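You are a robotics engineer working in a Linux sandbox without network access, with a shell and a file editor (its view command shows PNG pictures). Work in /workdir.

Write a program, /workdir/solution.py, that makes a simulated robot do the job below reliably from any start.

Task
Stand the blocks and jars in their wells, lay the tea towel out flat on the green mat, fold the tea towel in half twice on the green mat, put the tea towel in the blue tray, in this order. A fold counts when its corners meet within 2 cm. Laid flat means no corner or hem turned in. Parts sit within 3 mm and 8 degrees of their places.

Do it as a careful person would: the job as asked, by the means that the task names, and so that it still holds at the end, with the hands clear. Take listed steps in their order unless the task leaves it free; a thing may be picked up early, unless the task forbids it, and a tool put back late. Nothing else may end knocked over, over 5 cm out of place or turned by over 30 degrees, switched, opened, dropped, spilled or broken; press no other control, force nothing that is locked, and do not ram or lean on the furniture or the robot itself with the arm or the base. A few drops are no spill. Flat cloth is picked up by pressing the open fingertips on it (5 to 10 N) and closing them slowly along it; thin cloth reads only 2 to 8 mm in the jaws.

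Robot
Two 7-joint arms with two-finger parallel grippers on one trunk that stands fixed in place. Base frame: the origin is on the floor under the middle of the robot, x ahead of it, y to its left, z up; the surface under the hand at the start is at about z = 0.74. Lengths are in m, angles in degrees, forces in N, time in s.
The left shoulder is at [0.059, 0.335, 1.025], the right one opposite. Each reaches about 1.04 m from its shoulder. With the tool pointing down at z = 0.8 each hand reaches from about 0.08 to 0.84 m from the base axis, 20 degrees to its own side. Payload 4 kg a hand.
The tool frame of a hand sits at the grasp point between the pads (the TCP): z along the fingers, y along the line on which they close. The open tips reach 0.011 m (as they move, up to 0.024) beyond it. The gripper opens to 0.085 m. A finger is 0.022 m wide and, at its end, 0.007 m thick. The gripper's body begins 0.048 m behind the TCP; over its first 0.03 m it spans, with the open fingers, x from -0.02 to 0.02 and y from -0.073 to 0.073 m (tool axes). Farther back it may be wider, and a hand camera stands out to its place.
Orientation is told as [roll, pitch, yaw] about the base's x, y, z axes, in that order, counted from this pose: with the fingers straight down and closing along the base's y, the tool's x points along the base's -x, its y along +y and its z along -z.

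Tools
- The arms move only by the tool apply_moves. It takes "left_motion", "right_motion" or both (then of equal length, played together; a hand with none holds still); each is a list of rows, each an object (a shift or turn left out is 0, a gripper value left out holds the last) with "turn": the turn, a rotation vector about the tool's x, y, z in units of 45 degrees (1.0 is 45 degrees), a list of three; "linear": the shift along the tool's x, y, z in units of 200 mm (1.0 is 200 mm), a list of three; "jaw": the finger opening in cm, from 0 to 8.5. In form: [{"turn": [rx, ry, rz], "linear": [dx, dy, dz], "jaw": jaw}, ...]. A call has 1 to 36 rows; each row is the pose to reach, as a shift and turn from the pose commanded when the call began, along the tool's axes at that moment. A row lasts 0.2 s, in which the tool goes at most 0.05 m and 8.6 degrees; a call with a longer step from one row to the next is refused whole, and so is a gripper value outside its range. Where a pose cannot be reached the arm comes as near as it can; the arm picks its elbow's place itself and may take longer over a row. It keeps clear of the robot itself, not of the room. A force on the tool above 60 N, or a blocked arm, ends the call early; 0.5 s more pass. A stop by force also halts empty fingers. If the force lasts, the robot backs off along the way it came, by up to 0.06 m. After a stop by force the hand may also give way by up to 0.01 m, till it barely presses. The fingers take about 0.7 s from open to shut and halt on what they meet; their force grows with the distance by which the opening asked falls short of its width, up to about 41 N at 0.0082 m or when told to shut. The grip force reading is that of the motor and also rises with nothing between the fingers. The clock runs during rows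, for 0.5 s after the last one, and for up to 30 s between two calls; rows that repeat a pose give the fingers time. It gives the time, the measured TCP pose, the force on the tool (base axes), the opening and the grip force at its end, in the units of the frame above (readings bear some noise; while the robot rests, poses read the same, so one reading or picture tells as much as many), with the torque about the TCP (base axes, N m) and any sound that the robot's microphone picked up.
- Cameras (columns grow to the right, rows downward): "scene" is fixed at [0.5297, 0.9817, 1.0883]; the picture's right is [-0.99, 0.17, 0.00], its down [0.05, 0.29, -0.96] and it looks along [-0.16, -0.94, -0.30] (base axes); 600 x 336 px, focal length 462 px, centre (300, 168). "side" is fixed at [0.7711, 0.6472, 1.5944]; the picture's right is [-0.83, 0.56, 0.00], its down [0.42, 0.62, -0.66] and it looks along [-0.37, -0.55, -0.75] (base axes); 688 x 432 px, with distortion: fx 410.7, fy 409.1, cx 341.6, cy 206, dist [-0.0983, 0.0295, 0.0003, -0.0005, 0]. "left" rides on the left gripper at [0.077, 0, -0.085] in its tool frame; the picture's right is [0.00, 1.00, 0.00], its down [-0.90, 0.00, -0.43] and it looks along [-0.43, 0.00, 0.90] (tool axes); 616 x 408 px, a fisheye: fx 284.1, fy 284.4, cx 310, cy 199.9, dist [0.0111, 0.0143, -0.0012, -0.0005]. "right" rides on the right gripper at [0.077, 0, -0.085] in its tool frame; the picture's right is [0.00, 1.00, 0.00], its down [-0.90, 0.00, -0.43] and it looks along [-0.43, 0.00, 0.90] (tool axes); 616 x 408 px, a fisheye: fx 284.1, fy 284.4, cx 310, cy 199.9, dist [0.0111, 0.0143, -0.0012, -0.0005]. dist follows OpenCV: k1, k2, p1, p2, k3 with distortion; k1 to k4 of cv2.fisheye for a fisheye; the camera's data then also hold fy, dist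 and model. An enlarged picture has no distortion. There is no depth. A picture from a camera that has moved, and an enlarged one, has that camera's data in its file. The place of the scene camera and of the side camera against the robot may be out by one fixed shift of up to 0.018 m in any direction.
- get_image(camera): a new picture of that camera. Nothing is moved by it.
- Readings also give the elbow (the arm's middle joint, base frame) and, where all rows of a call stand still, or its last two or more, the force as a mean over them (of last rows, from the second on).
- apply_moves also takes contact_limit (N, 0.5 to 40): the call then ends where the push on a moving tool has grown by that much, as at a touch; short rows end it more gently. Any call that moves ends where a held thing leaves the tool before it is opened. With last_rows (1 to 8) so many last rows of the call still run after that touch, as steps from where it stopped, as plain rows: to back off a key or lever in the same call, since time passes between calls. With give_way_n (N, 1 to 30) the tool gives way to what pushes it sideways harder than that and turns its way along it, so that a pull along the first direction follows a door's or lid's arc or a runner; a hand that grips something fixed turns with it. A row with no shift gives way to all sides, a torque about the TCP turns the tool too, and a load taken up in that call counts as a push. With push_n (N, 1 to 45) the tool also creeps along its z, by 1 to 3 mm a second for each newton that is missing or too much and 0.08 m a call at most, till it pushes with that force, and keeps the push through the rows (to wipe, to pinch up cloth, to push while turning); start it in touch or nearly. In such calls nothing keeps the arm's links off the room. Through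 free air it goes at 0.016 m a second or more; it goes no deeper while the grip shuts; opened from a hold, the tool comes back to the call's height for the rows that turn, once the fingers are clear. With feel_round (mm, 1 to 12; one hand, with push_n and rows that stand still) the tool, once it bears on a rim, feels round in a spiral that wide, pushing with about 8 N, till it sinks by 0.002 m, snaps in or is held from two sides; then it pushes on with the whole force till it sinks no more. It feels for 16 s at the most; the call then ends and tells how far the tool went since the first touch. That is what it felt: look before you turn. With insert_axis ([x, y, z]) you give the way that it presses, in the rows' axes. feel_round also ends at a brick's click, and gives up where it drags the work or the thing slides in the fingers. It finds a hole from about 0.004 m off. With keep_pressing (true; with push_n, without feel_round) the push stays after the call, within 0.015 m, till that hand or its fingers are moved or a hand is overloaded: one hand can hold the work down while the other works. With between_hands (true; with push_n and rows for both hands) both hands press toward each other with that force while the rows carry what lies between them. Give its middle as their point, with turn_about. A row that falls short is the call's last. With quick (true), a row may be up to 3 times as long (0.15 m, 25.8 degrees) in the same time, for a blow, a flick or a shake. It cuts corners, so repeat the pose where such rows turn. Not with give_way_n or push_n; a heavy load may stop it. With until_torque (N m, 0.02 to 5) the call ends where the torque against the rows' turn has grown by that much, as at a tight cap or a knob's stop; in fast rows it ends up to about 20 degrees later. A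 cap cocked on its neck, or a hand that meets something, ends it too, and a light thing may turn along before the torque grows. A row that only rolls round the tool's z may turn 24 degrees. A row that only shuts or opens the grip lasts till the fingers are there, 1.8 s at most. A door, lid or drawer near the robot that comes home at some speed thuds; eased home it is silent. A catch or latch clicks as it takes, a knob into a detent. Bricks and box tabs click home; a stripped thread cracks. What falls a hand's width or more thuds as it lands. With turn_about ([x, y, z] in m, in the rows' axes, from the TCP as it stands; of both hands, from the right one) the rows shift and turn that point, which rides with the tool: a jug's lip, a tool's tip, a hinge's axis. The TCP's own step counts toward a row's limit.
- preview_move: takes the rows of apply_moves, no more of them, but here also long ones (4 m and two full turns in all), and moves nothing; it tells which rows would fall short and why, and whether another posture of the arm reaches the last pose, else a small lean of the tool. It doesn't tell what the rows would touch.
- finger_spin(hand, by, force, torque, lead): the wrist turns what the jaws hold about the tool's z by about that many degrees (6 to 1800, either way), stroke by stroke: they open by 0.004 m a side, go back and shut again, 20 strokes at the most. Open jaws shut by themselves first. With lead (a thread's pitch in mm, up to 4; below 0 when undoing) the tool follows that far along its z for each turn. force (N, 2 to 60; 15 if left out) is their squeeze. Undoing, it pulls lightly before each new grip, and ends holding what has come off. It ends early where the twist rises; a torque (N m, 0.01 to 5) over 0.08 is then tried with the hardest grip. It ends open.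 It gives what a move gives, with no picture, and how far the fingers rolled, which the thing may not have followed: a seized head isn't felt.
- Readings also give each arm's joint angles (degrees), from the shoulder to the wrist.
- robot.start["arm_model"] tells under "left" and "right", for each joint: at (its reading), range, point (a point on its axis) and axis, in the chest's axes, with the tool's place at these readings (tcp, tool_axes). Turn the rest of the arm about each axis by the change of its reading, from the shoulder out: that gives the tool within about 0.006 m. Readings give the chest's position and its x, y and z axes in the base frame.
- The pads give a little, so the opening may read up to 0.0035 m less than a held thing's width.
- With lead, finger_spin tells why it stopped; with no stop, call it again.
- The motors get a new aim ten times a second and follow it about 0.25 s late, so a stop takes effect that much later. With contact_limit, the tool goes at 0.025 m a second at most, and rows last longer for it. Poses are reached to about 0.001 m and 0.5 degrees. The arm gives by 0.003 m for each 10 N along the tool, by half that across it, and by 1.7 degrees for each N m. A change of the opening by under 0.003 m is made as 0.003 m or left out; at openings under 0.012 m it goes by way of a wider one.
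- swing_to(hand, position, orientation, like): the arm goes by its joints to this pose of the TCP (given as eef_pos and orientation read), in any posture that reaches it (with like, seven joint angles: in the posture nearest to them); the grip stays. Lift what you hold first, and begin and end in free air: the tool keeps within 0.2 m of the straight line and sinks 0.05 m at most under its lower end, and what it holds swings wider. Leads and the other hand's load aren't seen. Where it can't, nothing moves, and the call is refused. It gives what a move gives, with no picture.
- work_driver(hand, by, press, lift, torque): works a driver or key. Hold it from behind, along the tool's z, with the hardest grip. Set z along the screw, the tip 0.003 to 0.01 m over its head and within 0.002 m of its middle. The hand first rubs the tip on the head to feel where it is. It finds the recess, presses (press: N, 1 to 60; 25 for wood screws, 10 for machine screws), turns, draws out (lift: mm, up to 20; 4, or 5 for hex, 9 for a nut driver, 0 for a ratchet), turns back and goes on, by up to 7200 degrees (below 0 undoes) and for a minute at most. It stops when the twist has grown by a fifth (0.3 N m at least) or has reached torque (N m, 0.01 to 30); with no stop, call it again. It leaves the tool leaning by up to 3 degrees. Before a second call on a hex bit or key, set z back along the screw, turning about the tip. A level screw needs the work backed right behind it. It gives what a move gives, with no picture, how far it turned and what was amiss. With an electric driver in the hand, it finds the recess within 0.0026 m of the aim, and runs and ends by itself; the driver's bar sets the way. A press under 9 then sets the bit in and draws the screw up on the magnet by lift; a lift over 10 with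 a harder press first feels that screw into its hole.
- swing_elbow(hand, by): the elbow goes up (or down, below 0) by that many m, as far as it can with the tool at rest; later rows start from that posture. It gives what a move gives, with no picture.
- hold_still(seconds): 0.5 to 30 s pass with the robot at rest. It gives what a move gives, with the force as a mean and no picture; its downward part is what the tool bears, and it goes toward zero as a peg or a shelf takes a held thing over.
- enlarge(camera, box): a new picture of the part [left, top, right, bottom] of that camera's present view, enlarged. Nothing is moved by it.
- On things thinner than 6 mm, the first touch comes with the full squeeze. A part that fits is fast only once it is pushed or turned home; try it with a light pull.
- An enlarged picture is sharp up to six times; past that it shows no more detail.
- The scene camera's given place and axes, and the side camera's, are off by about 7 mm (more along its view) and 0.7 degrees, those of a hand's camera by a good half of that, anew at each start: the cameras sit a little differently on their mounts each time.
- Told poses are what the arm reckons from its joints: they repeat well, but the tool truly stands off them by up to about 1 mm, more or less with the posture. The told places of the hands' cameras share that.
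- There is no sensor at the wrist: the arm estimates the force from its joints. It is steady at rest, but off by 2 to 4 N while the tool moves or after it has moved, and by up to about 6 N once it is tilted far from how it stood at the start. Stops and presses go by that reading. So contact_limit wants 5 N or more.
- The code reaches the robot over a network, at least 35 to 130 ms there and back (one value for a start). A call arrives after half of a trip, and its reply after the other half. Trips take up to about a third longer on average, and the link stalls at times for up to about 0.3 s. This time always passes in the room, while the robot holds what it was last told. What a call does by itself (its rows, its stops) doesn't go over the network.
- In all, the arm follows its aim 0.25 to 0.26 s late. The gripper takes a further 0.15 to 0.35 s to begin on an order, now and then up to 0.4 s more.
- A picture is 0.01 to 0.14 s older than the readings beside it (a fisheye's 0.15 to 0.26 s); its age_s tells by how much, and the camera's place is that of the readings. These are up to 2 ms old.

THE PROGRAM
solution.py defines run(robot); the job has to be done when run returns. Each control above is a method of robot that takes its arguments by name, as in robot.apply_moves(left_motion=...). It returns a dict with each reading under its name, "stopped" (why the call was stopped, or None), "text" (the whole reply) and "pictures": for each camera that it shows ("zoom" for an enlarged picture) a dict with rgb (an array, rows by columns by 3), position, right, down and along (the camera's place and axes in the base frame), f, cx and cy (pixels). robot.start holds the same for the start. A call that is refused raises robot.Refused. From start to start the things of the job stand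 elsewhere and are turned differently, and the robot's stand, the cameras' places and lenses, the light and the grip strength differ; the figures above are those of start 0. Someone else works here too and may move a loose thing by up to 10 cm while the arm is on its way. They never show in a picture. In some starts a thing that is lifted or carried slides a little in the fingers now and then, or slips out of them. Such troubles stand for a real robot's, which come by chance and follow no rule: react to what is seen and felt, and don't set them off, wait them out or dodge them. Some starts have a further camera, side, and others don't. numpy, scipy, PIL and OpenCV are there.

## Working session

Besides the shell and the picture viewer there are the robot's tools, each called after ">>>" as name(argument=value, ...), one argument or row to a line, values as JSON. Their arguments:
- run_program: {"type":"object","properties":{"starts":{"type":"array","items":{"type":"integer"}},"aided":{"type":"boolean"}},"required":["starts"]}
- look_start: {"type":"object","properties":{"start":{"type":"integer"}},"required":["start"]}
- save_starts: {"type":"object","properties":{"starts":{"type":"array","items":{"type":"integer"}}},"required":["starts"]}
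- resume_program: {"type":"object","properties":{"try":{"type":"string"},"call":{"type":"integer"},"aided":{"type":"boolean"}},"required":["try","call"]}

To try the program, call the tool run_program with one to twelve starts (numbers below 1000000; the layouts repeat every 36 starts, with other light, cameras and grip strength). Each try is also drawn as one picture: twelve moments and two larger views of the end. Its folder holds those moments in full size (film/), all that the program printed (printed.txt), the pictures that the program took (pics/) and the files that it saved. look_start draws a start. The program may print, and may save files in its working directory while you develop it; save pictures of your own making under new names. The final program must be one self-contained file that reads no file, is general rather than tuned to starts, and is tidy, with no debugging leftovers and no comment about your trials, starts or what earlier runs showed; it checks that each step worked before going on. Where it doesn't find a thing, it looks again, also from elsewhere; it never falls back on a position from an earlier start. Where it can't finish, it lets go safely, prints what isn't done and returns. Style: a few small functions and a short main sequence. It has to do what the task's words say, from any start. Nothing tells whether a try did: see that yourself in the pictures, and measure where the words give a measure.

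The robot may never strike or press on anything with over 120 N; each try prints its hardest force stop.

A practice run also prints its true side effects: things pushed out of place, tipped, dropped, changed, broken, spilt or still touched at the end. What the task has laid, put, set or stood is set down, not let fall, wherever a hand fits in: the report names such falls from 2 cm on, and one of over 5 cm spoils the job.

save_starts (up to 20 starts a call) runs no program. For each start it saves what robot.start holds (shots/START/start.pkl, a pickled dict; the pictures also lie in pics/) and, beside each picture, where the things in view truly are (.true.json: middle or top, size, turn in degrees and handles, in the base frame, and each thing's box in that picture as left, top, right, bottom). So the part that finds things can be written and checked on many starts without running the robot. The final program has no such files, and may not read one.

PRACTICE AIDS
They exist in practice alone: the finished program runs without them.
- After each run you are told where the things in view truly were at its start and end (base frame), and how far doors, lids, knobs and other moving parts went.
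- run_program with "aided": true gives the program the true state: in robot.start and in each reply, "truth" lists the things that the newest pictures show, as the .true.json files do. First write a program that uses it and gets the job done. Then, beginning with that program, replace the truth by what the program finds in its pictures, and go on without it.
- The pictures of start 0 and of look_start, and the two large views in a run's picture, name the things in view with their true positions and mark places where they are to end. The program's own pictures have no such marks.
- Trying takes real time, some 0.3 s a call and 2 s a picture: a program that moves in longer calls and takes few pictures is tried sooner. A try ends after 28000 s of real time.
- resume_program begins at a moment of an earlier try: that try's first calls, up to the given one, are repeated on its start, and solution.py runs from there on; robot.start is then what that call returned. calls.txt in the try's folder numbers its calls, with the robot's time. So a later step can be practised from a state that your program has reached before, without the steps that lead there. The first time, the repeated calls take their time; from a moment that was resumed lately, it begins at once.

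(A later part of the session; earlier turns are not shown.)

View /workdir/v/m.png

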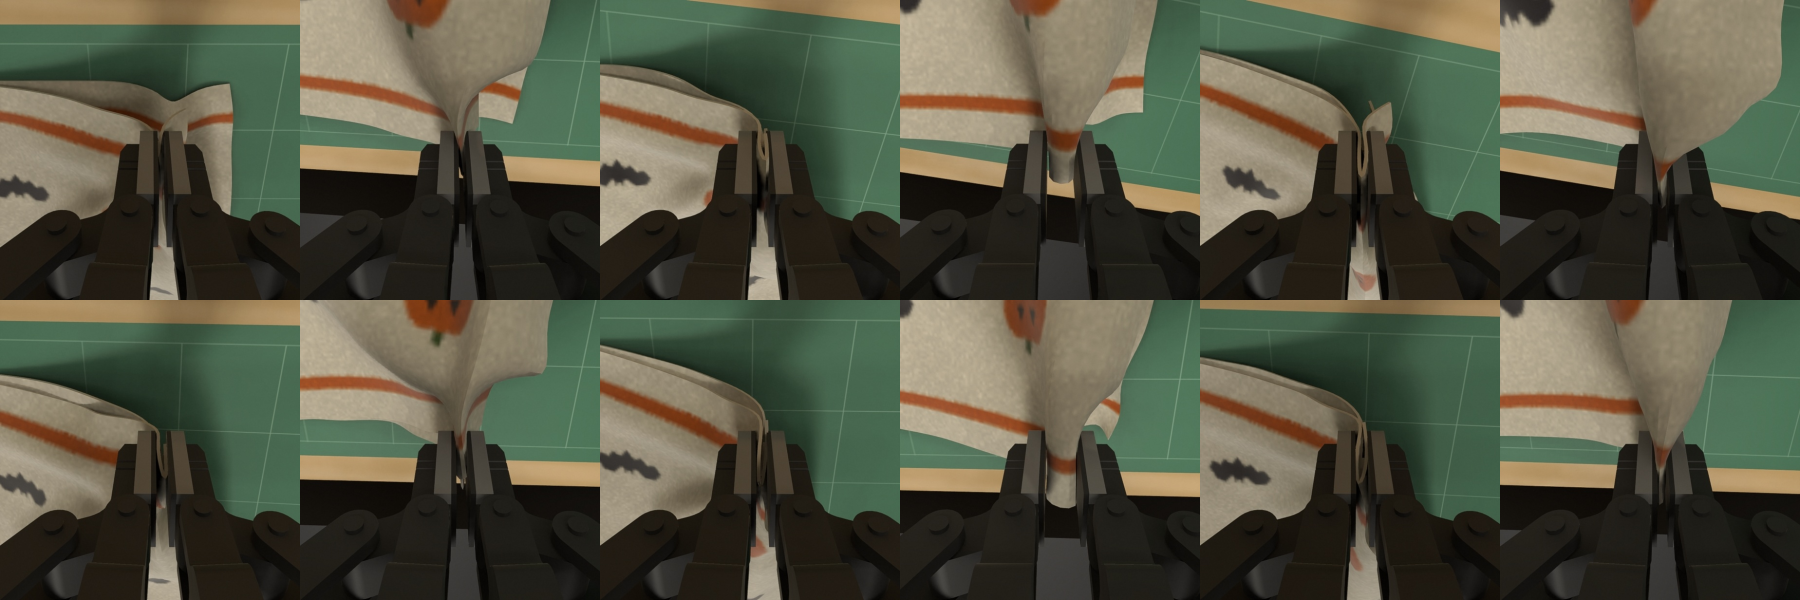

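```bash
cd /workdir; cat /tmp/z.py; cat lib.sh; grep -B3 -A1 "left the tool" runs/028_start134/log.txt | cut -c1-230 | head -12; grep -B6 "no cloth" runs/028_start130/log.txt | cut -c1-200 | head -8
```

```text
import sys,re; sys.path[:0]=['/workdir','/tmp']
from lib import *
def setup(r):
    L=open(r+'/log.txt').read(); cals=re.findall(r'CAL (\[.*?\]) (\[.*?\])',L); M=[np.r_[np.radians(eval(a)),eval(b)[:3]] for a,b in cals]; b=eval(cals[0][1]); mat=Frame(np.array(b[3:5]),b[5])
    Z=sorted(glob.glob(r+'/pics/*zoom.png')); gain=balanced(pic(Z[0])); gain=(gain.rgb.mean((0,1))/gain.picture['rgb'].mean((0,1)))
    ns=[int(x) for x in re.findall(r'^# (\d+) enlarge',L,re.M)]
    return L,M,mat,gain,dict(zip(ns,Z))
def view_at(r,n,h=0):
    L,M,mat,gain,Z=setup(r); return View(pic(Z[n]),M[h],gain),mat
def truth_at(r,n):
    L=open(r+'/log.txt').read(); m=re.search(r'SEE %d area.*\nTOWEL (\[\[.*?\]\])'%n,L); return np.array(eval(m[1].replace(' ',',')))/1000
if __name__=='__main__':
    ims=[]
    for a in sys.argv[1:]:
        r,s,n=a.split(':'); r=f'runs/{r}_start{s}'; v,mat=view_at(r,int(n)); C=truth_at(r,int(n))
        for c in C:
            g=np.dstack(np.meshgrid(np.linspace(.06,-.06,360),np.linspace(.06,-.06,360)))[...,::-1]+c[:2]
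            im=bgr(sample(v.rgb,v.project(np.insert(g,2,0.742,axis=2)))); cv2.circle(im,(180,180),3,(255,0,0),-1); cv2.putText(im,f'{s}:{n} z{c[2]*1000:.0f}',(5,20),0,.6,(0,255,255),2); ims.append(im)
    mont(ims,8,'v/m.png',240)
cd /workdir; cat src/core.py src/vision.py src/seeing.py $(ls src/parts.py 2>/dev/null) src/towel.py > /tmp/lib.py; echo "def log(*a): print(*a)" >> /tmp/lib.py; cat src/off.py >> /tmp/lib.py
cat >> /tmp/lib.py <<'F'
def draw(view,things,im=None,z=1):
    im=bgr(view.rgb) if im is None else im
    im[view.clear<0.5]//=2
    im=cv2.resize(im,None,fx=z,fy=z,interpolation=cv2.INTER_CUBIC)
    for t in things:
        _,_,px,n=t.model.sighted(view,t.axes[None],t.place[None])
        for p,q in zip((px+0.5)*z-0.5,n):
            d=left_of(q)*1.5*z**0.5; cv2.line(im,tuple(np.int32((p-d)*16).tolist()),tuple(np.int32((p+d)*16).tolist()),(255,0,0),1,cv2.LINE_AA,4)
    return im
def oview(d,C): return View(d,*C,hand_boxes(pose_from(d['tool'],d['axes'],0),WIDE)[:4])
F
# 49 mv 7s 118.5 l [0.564 0.2891 0.7723] [-0.1 0.0 -157.5] F[-2.7 -2.1 0.5] w0.0484 g0 e[0.36 0.31 1.32]  
# 50 mv 6s 119.5 l [0.564 0.2888 0.7647] [0.1 0.1 -157.6] F[-3.3 -2.3 4.5] w0.0484 g1 e[0.36 0.31 1.32]  
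# 51 mv 71s 127.4 l [0.5654 0.2877 0.7679] [0.5 0.4 -157.4] F[-2.3 -3.2 7.0] w0.0067 g5 e[0.36 0.31 1.32]  
# 52 mv 10s 128.7 l [0.5636 0.2883 0.8612] [-0.1 0.2 -157.4] F[0.5 -2.9 -2.1] w0.0000 g21 e[0.31 0.31 1.36] stopped in row 4 (left hand): the held thing left the tool; the comman 
TROUBLE the arm did not arrive (stopped in row 4 (left hand): the held thing left the tool; the commanded pose is now the measured one)
# 53 mv 1s 130.3 l [0.5634 0.2883 0.8615] [-0.1 0.2 -157.4] F[0.6 -2.8 -2.0] w0.0347 g0 e[0.31 0.31 1.36]  
TOWEL [[530 -107 741] [598 126 742] [510 227 950] [482 -1 741]] 0.29 0.975 | 01 242 23 310 12 247 30 116
# 45 swing_to 8s 110.4 r [0.5242 -0.0751 0.8999] [0.3 0.0 -172.8] F[-1.5 -0.7 0.3] w0.0852 g0 e[0.29 -0.21 1.36]  
# 46 mv 6s 111.9 r [0.5251 -0.0738 0.8225] [-0.3 0.1 -172.3] F[-1.8 0.3 -0.1] w0.0483 g0 e[0.32 -0.2 1.33]  
# 47 mv 3s 112.8 r [0.5248 -0.0755 0.772] [-0.3 -0.3 -172.8] F[-1.8 -0.4 -0.1] w0.0480 g0 e[0.34 -0.19 1.31]  
# 48 mv 6s 113.8 r [0.5246 -0.0742 0.7645] [0.0 0.4 -172.8] F[-2.2 -1.4 4.1] w0.0483 g0 e[0.34 -0.18 1.3]  
# 49 mv 30s 121.0 r [0.5258 -0.0724 0.7672] [-0.2 0.6 -172.4] F[-1.4 1.5 6.8] w0.0000 g1 e[0.34 -0.18 1.31]  
TROUBLE the right hand has no cloth
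```

```bash
cd /workdir; ls; ls src; cat build.sh; cat lib.sh; cat src/core.py
```

```text
build.sh
last.sh
lib.sh
mont.py
pics
rows.py
runs
sh.sh
shots
solution.py
src
start0
tl.sh
v
core.py
dev.py
dev0.py
e1.py
e10.py
e11.py
e12.py
e13.py
e2.py
e3.py
e4.py
e5.py
e6.py
e7.py
e8.py
e9.py
off.py
parts.py
seeing.py
towel.py
towel_v1.py.bak
vision.py
x.py
cd /workdir; cat src/core.py src/vision.py src/seeing.py $(ls src/parts.py 2>/dev/null) src/towel.py src/dev.py src/$1.py > solution.py; python3 -c "import solution" 2>&1 | grep -v "getcwd\|START\|int()" | tail -3; python3 -m pyflakes solution.py 2>/dev/null | head
cd /workdir; cat src/core.py src/vision.py src/seeing.py $(ls src/parts.py 2>/dev/null) src/towel.py > /tmp/lib.py; echo "def log(*a): print(*a)" >> /tmp/lib.py; cat src/off.py >> /tmp/lib.py
cat >> /tmp/lib.py <<'F'
def draw(view,things,im=None,z=1):
    im=bgr(view.rgb) if im is None else im
    im[view.clear<0.5]//=2
    im=cv2.resize(im,None,fx=z,fy=z,interpolation=cv2.INTER_CUBIC)
    for t in things:
        _,_,px,n=t.model.sighted(view,t.axes[None],t.place[None])
        for p,q in zip((px+0.5)*z-0.5,n):
            d=left_of(q)*1.5*z**0.5; cv2.line(im,tuple(np.int32((p-d)*16).tolist()),tuple(np.int32((p+d)*16).tolist()),(255,0,0),1,cv2.LINE_AA,4)
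    return im
def oview(d,C): return View(d,*C,hand_boxes(pose_from(d['tool'],d['axes'],0),WIDE)[:4])
F
"""Seat the printing blocks and ink jars, then flatten the tea towel, fold it twice and put it in the tray."""
from dataclasses import dataclass, field, replace
from itertools import product

import cv2
import numpy as np
from scipy import ndimage
from scipy.optimize import least_squares
from scipy.spatial.transform import Rotation

HANDS = ("left", "right")
SIDE = {"left": 1, "right": -1}
OTHER = {"left": "right", "right": "left"}
SHOULDER = {"left": np.array([0.06, 0.33, 1.025]), "right": np.array([0.06, -0.33, 1.025])}
UPPER_ARM, FOREARM, HAND_LENGTH = 0.4208, 0.3143, 0.3095
FINGERS_DOWN = np.diag([-1.0, 1.0, -1.0])
UP = np.array([0.0, 0.0, 1.0])
TABLE_Z = 0.74
FREE_Z = 0.90
WIDE = 0.085


class Trouble(Exception):
    """A step did not work out."""


# ---------------------------------------------------------------- geometry

def unit(v):
    return np.asarray(v, float) / max(np.linalg.norm(v), 1e-12)


def heading(v):
    return float(np.degrees(np.arctan2(v[1], v[0])))


def direction(degrees):
    return np.array([np.cos(np.radians(degrees)), np.sin(np.radians(degrees))])


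def left_of(v):
    return np.array([-v[1], v[0]])


def at(xy, z):
    return np.array([xy[0], xy[1], z])


def wrap(angle, period=360.0):
    return (angle + period / 2) % period - period / 2


def turn(rotation_vector):
    return Rotation.from_rotvec(rotation_vector).as_matrix()


def about_z(degrees):
    return turn(UP * np.radians(degrees))


def leaning(lean):
    """The turn that swings the downward direction toward `lean` (x, y), by its length in degrees."""
    return turn(np.radians([lean[1], -lean[0], 0.0]))


def lean_of(downward):
    return unit(downward[:2]) * np.degrees(np.arccos(np.clip(-unit(downward)[2], -1, 1)))


# ---------------------------------------------------------------- the arms

@dataclass
class Pose:
    """A tool pose. The yaw is not wrapped, so a move between two poses winds the wrist the intended way."""
    pos: np.ndarray
    yaw: float
    lean: np.ndarray = field(default_factory=lambda: np.zeros(2))
    jaw: float = None

    @property
    def axes(self):
        return leaning(self.lean) @ about_z(self.yaw) @ FINGERS_DOWN

    def moved(self, shift, **changes):
        return replace(self, pos=self.pos + shift, **changes)

    def toward(self, other, share):
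        return Pose(self.pos + (other.pos - self.pos) * share, self.yaw + (other.yaw - self.yaw) * share,
                    self.lean + (other.lean - self.lean) * share, other.jaw)


def pose_from(pos, axes, near_yaw):
    lean = lean_of(axes[:, 2])
    yaw = heading((leaning(lean).T @ axes @ FINGERS_DOWN)[:, 0])
    return Pose(np.array(pos, float), near_yaw + wrap(yaw - near_yaw), lean)


def easy_yaw(hand, pos, yaw, period=180.0, near=None):
    """Of the yaws equal to `yaw` modulo `period`, one well inside the wrist's range (the nearest to `near`)."""
    middle = heading(np.asarray(pos)[:2] - SHOULDER[hand][:2]) - 180
    options = middle + wrap(yaw - middle, period) + period * np.arange(-6, 7)
    options = options[np.abs(options - middle) <= max(150, period / 2)]
    return float(options[np.argmin(np.abs(options - (middle if near is None else near)))])


def posture(hand, pose):
    """The wrist's distance from the shoulder and rough joint angles for a pose, with the elbow up."""
    to_wrist = pose.pos - HAND_LENGTH * pose.axes[:, 2] - SHOULDER[hand]
    span, azimuth = np.linalg.norm(to_wrist), heading(to_wrist)
    shoulder_angle, wrist_angle = (np.degrees(np.arccos(np.clip((a * a + span * span - b * b) / (2 * a * span), -1, 1)))
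                                   for a, b in ((UPPER_ARM, FOREARM), (FOREARM, UPPER_ARM)))
    upper_arm = np.degrees(np.arccos(to_wrist[2] / span)) - shoulder_angle
    elbow = shoulder_angle + wrist_angle
    forearm = at(direction(azimuth) * np.sin(np.radians(upper_arm + elbow)), np.cos(np.radians(upper_arm + elbow)))
    wrist = np.degrees(np.arccos(np.clip(forearm @ pose.axes[:, 2], -1, 1)))
    return span, [-SIDE[hand] * azimuth, upper_arm, 0.0, elbow, 0.0, wrist, SIDE[hand] * (azimuth - 180 - pose.yaw)]


def arm_margin(hand, pose):
    """How far, roughly in degrees, the joints stay from their awkward ends; below 0 the pose is out of easy reach."""
    span, joints = posture(hand, pose)
    return min((0.712 - span) * 400, (span - 0.262) * 400, joints[1] - 6, 112 - joints[5])


def reachable(hand, pose, way=None):
    """The pose, with the fingers leaning as far as its reach needs: along `way`, or else in line with the shoulder."""
    way = unit((pose.pos - SHOULDER[hand])[:2] if way is None else way)
    options = (replace(pose, lean=pose.lean + way * extra) for extra in sorted(range(-50, 62), key=abs))
    return max(options, key=lambda option: min(arm_margin(hand, option), 0))


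def tip_reach(opening):
    """How far the fingertips reach beyond the tool's point."""
    return 0.025 - 0.014 * (opening / WIDE) ** 2.6


def hand_boxes(pose, opening):
    """The corners of boxes round the two pads, the two fingers, the gripper's body and its camera."""
    tip, half = tip_reach(opening), opening / 2
    spans = [((-0.0115, 0.0115), (side * half, side * (half + 0.008)), (tip - 0.04, tip)) for side in (1, -1)]
    spans += [((-0.013, 0.013), (side * half, side * (half + 0.022)), (tip - 0.07, tip - 0.022)) for side in (1, -1)]
    spans += [((-0.035, 0.035), (-0.06, 0.06), (-0.16, -0.05)), ((0.05, 0.105), (-0.03, 0.03), (-0.13, -0.07))]
    return np.array([list(product(*span)) for span in spans]) @ pose.axes.T + pose.pos


class Arms:
    """The robot with its latest readings, driven by poses in the base frame."""

    def __init__(self, robot):
        self.robot = robot
        self.reading = robot.start
        self.yaw = {hand: 0.0 for hand in HANDS}

    def pose(self, hand):
        axes = Rotation.from_euler("xyz", self.reading[hand + "_orientation"], degrees=True).as_matrix()
        return pose_from(self.reading[hand + "_eef_pos"], axes @ FINGERS_DOWN, self.yaw[hand])

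    def width(self, hand):
        return self.reading[hand + "_width"]

    def force(self, hand):
        return np.array(self.reading[hand + "_ft_force"])

    def rest(self, seconds=0.5):
        self.reading = self.robot.hold_still(seconds=seconds)

    def play(self, paths, **options):
        """Runs one call of rows through the given poses; tells why it was stopped, if it was."""
        motions = {}
        for hand, path in paths.items():
            start = self.pose(hand)
            motions[hand + "_motion"] = [self.row(start, pose) for pose in path]
        self.reading = self.robot.apply_moves(**motions, **options)
        for hand, path in paths.items():
            self.yaw[hand] = min(path, key=lambda pose: np.linalg.norm(pose.axes - self.pose(hand).axes)).yaw
        return self.reading["stopped"]

    @staticmethod
    def row(start, pose):
        row = {"linear": (start.axes.T @ (pose.pos - start.pos) / 0.2).tolist(),
               "turn": (Rotation.from_matrix(start.axes.T @ pose.axes).as_rotvec() / (np.pi / 4)).tolist()}
        if pose.jaw is not None:
            row["jaw"] = float(np.clip(pose.jaw, 0, WIDE) * 100)
        return row

    def move(self, goals, step=0.045, **options):
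        """Takes each hand through its poses in step with the other; tells why it was stopped, if it was."""
        legs = {hand: [self.pose(hand)] + (goal if isinstance(goal, list) else [goal]) for hand, goal in goals.items()}
        paths = {hand: [] for hand in legs}
        for i in range(1, max(map(len, legs.values()))):
            ends = {hand: (leg[min(i, len(leg)) - 1], leg[min(i, len(leg) - 1)]) for hand, leg in legs.items()}
            count = max(self.rows_between(a, b, step) for a, b in ends.values())
            for hand, (a, b) in ends.items():
                paths[hand] += [a.toward(b, (k + 1) / count) for k in range(count)]
        total = len(next(iter(paths.values())))
        size = int(np.ceil(total / np.ceil(total / 36)))
        for first in range(0, total, size):
            part = {hand: path[first:first + size] for hand, path in paths.items()}
            stopped = self.play(part, **options)
            if stopped:
                return stopped
            if any(self.rows_between(self.pose(hand), path[-1], 0.012, 4.0) > 1 for hand, path in part.items()):
                return "fell short"
        return None

    @staticmethod
    def rows_between(a, b, step, degrees=8.2):
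        angle = np.hypot(b.yaw - a.yaw, np.linalg.norm(b.lean - a.lean))
        stretch = 1 + 0.3 * np.sin(np.radians(max(np.linalg.norm(a.lean), np.linalg.norm(b.lean)) / 2))
        return max(1, int(np.ceil(np.linalg.norm(b.pos - a.pos) / step)), int(np.ceil(angle * stretch / degrees)))

    def go(self, goals, **options):
        """A move that has to arrive."""
        stopped = self.move(goals, **options)
        if stopped == "fell short":
            last = {hand: goal[-1] if isinstance(goal, list) else goal for hand, goal in goals.items()}
            stopped = self.move(last, **options)
        if stopped:
            raise Trouble(f"the arm did not arrive ({stopped})")

    def swing(self, hand, pose):
        """Takes a hand through free air to a pose, joint by joint, and leaves its elbow up."""
        angles = Rotation.from_matrix(pose.axes @ FINGERS_DOWN).as_euler("xyz", degrees=True)
        try:
            self.reading = self.robot.swing_to(hand=hand, position=pose.pos.tolist(), orientation=angles.tolist(),
                                               like=[float(angle) for angle in posture(hand, pose)[1]])
        except self.robot.Refused:
            return self.go({hand: pose})
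        self.yaw[hand] = pose.yaw
        if self.reading["stopped"]:
            raise Trouble(f"the arm did not arrive ({self.reading['stopped']})")

    def travel(self, hand, pose):
        """Takes a hand up, across in free air and down to a pose."""
        here = self.pose(hand)
        if here.pos[2] < FREE_Z - 0.01:
            self.go({hand: reachable(hand, replace(here, pos=at(here.pos, FREE_Z)))})
        self.swing(hand, reachable(hand, replace(pose, pos=at(pose.pos, max(pose.pos[2], FREE_Z)))))
        if pose.pos[2] < FREE_Z or (pose.jaw is not None and abs(pose.jaw - self.width(hand)) > 0.003):
            self.go({hand: pose})

    def set_jaws(self, widths):
        self.play({hand: [replace(self.pose(hand), jaw=width)] * 2 for hand, width in widths.items()})
```

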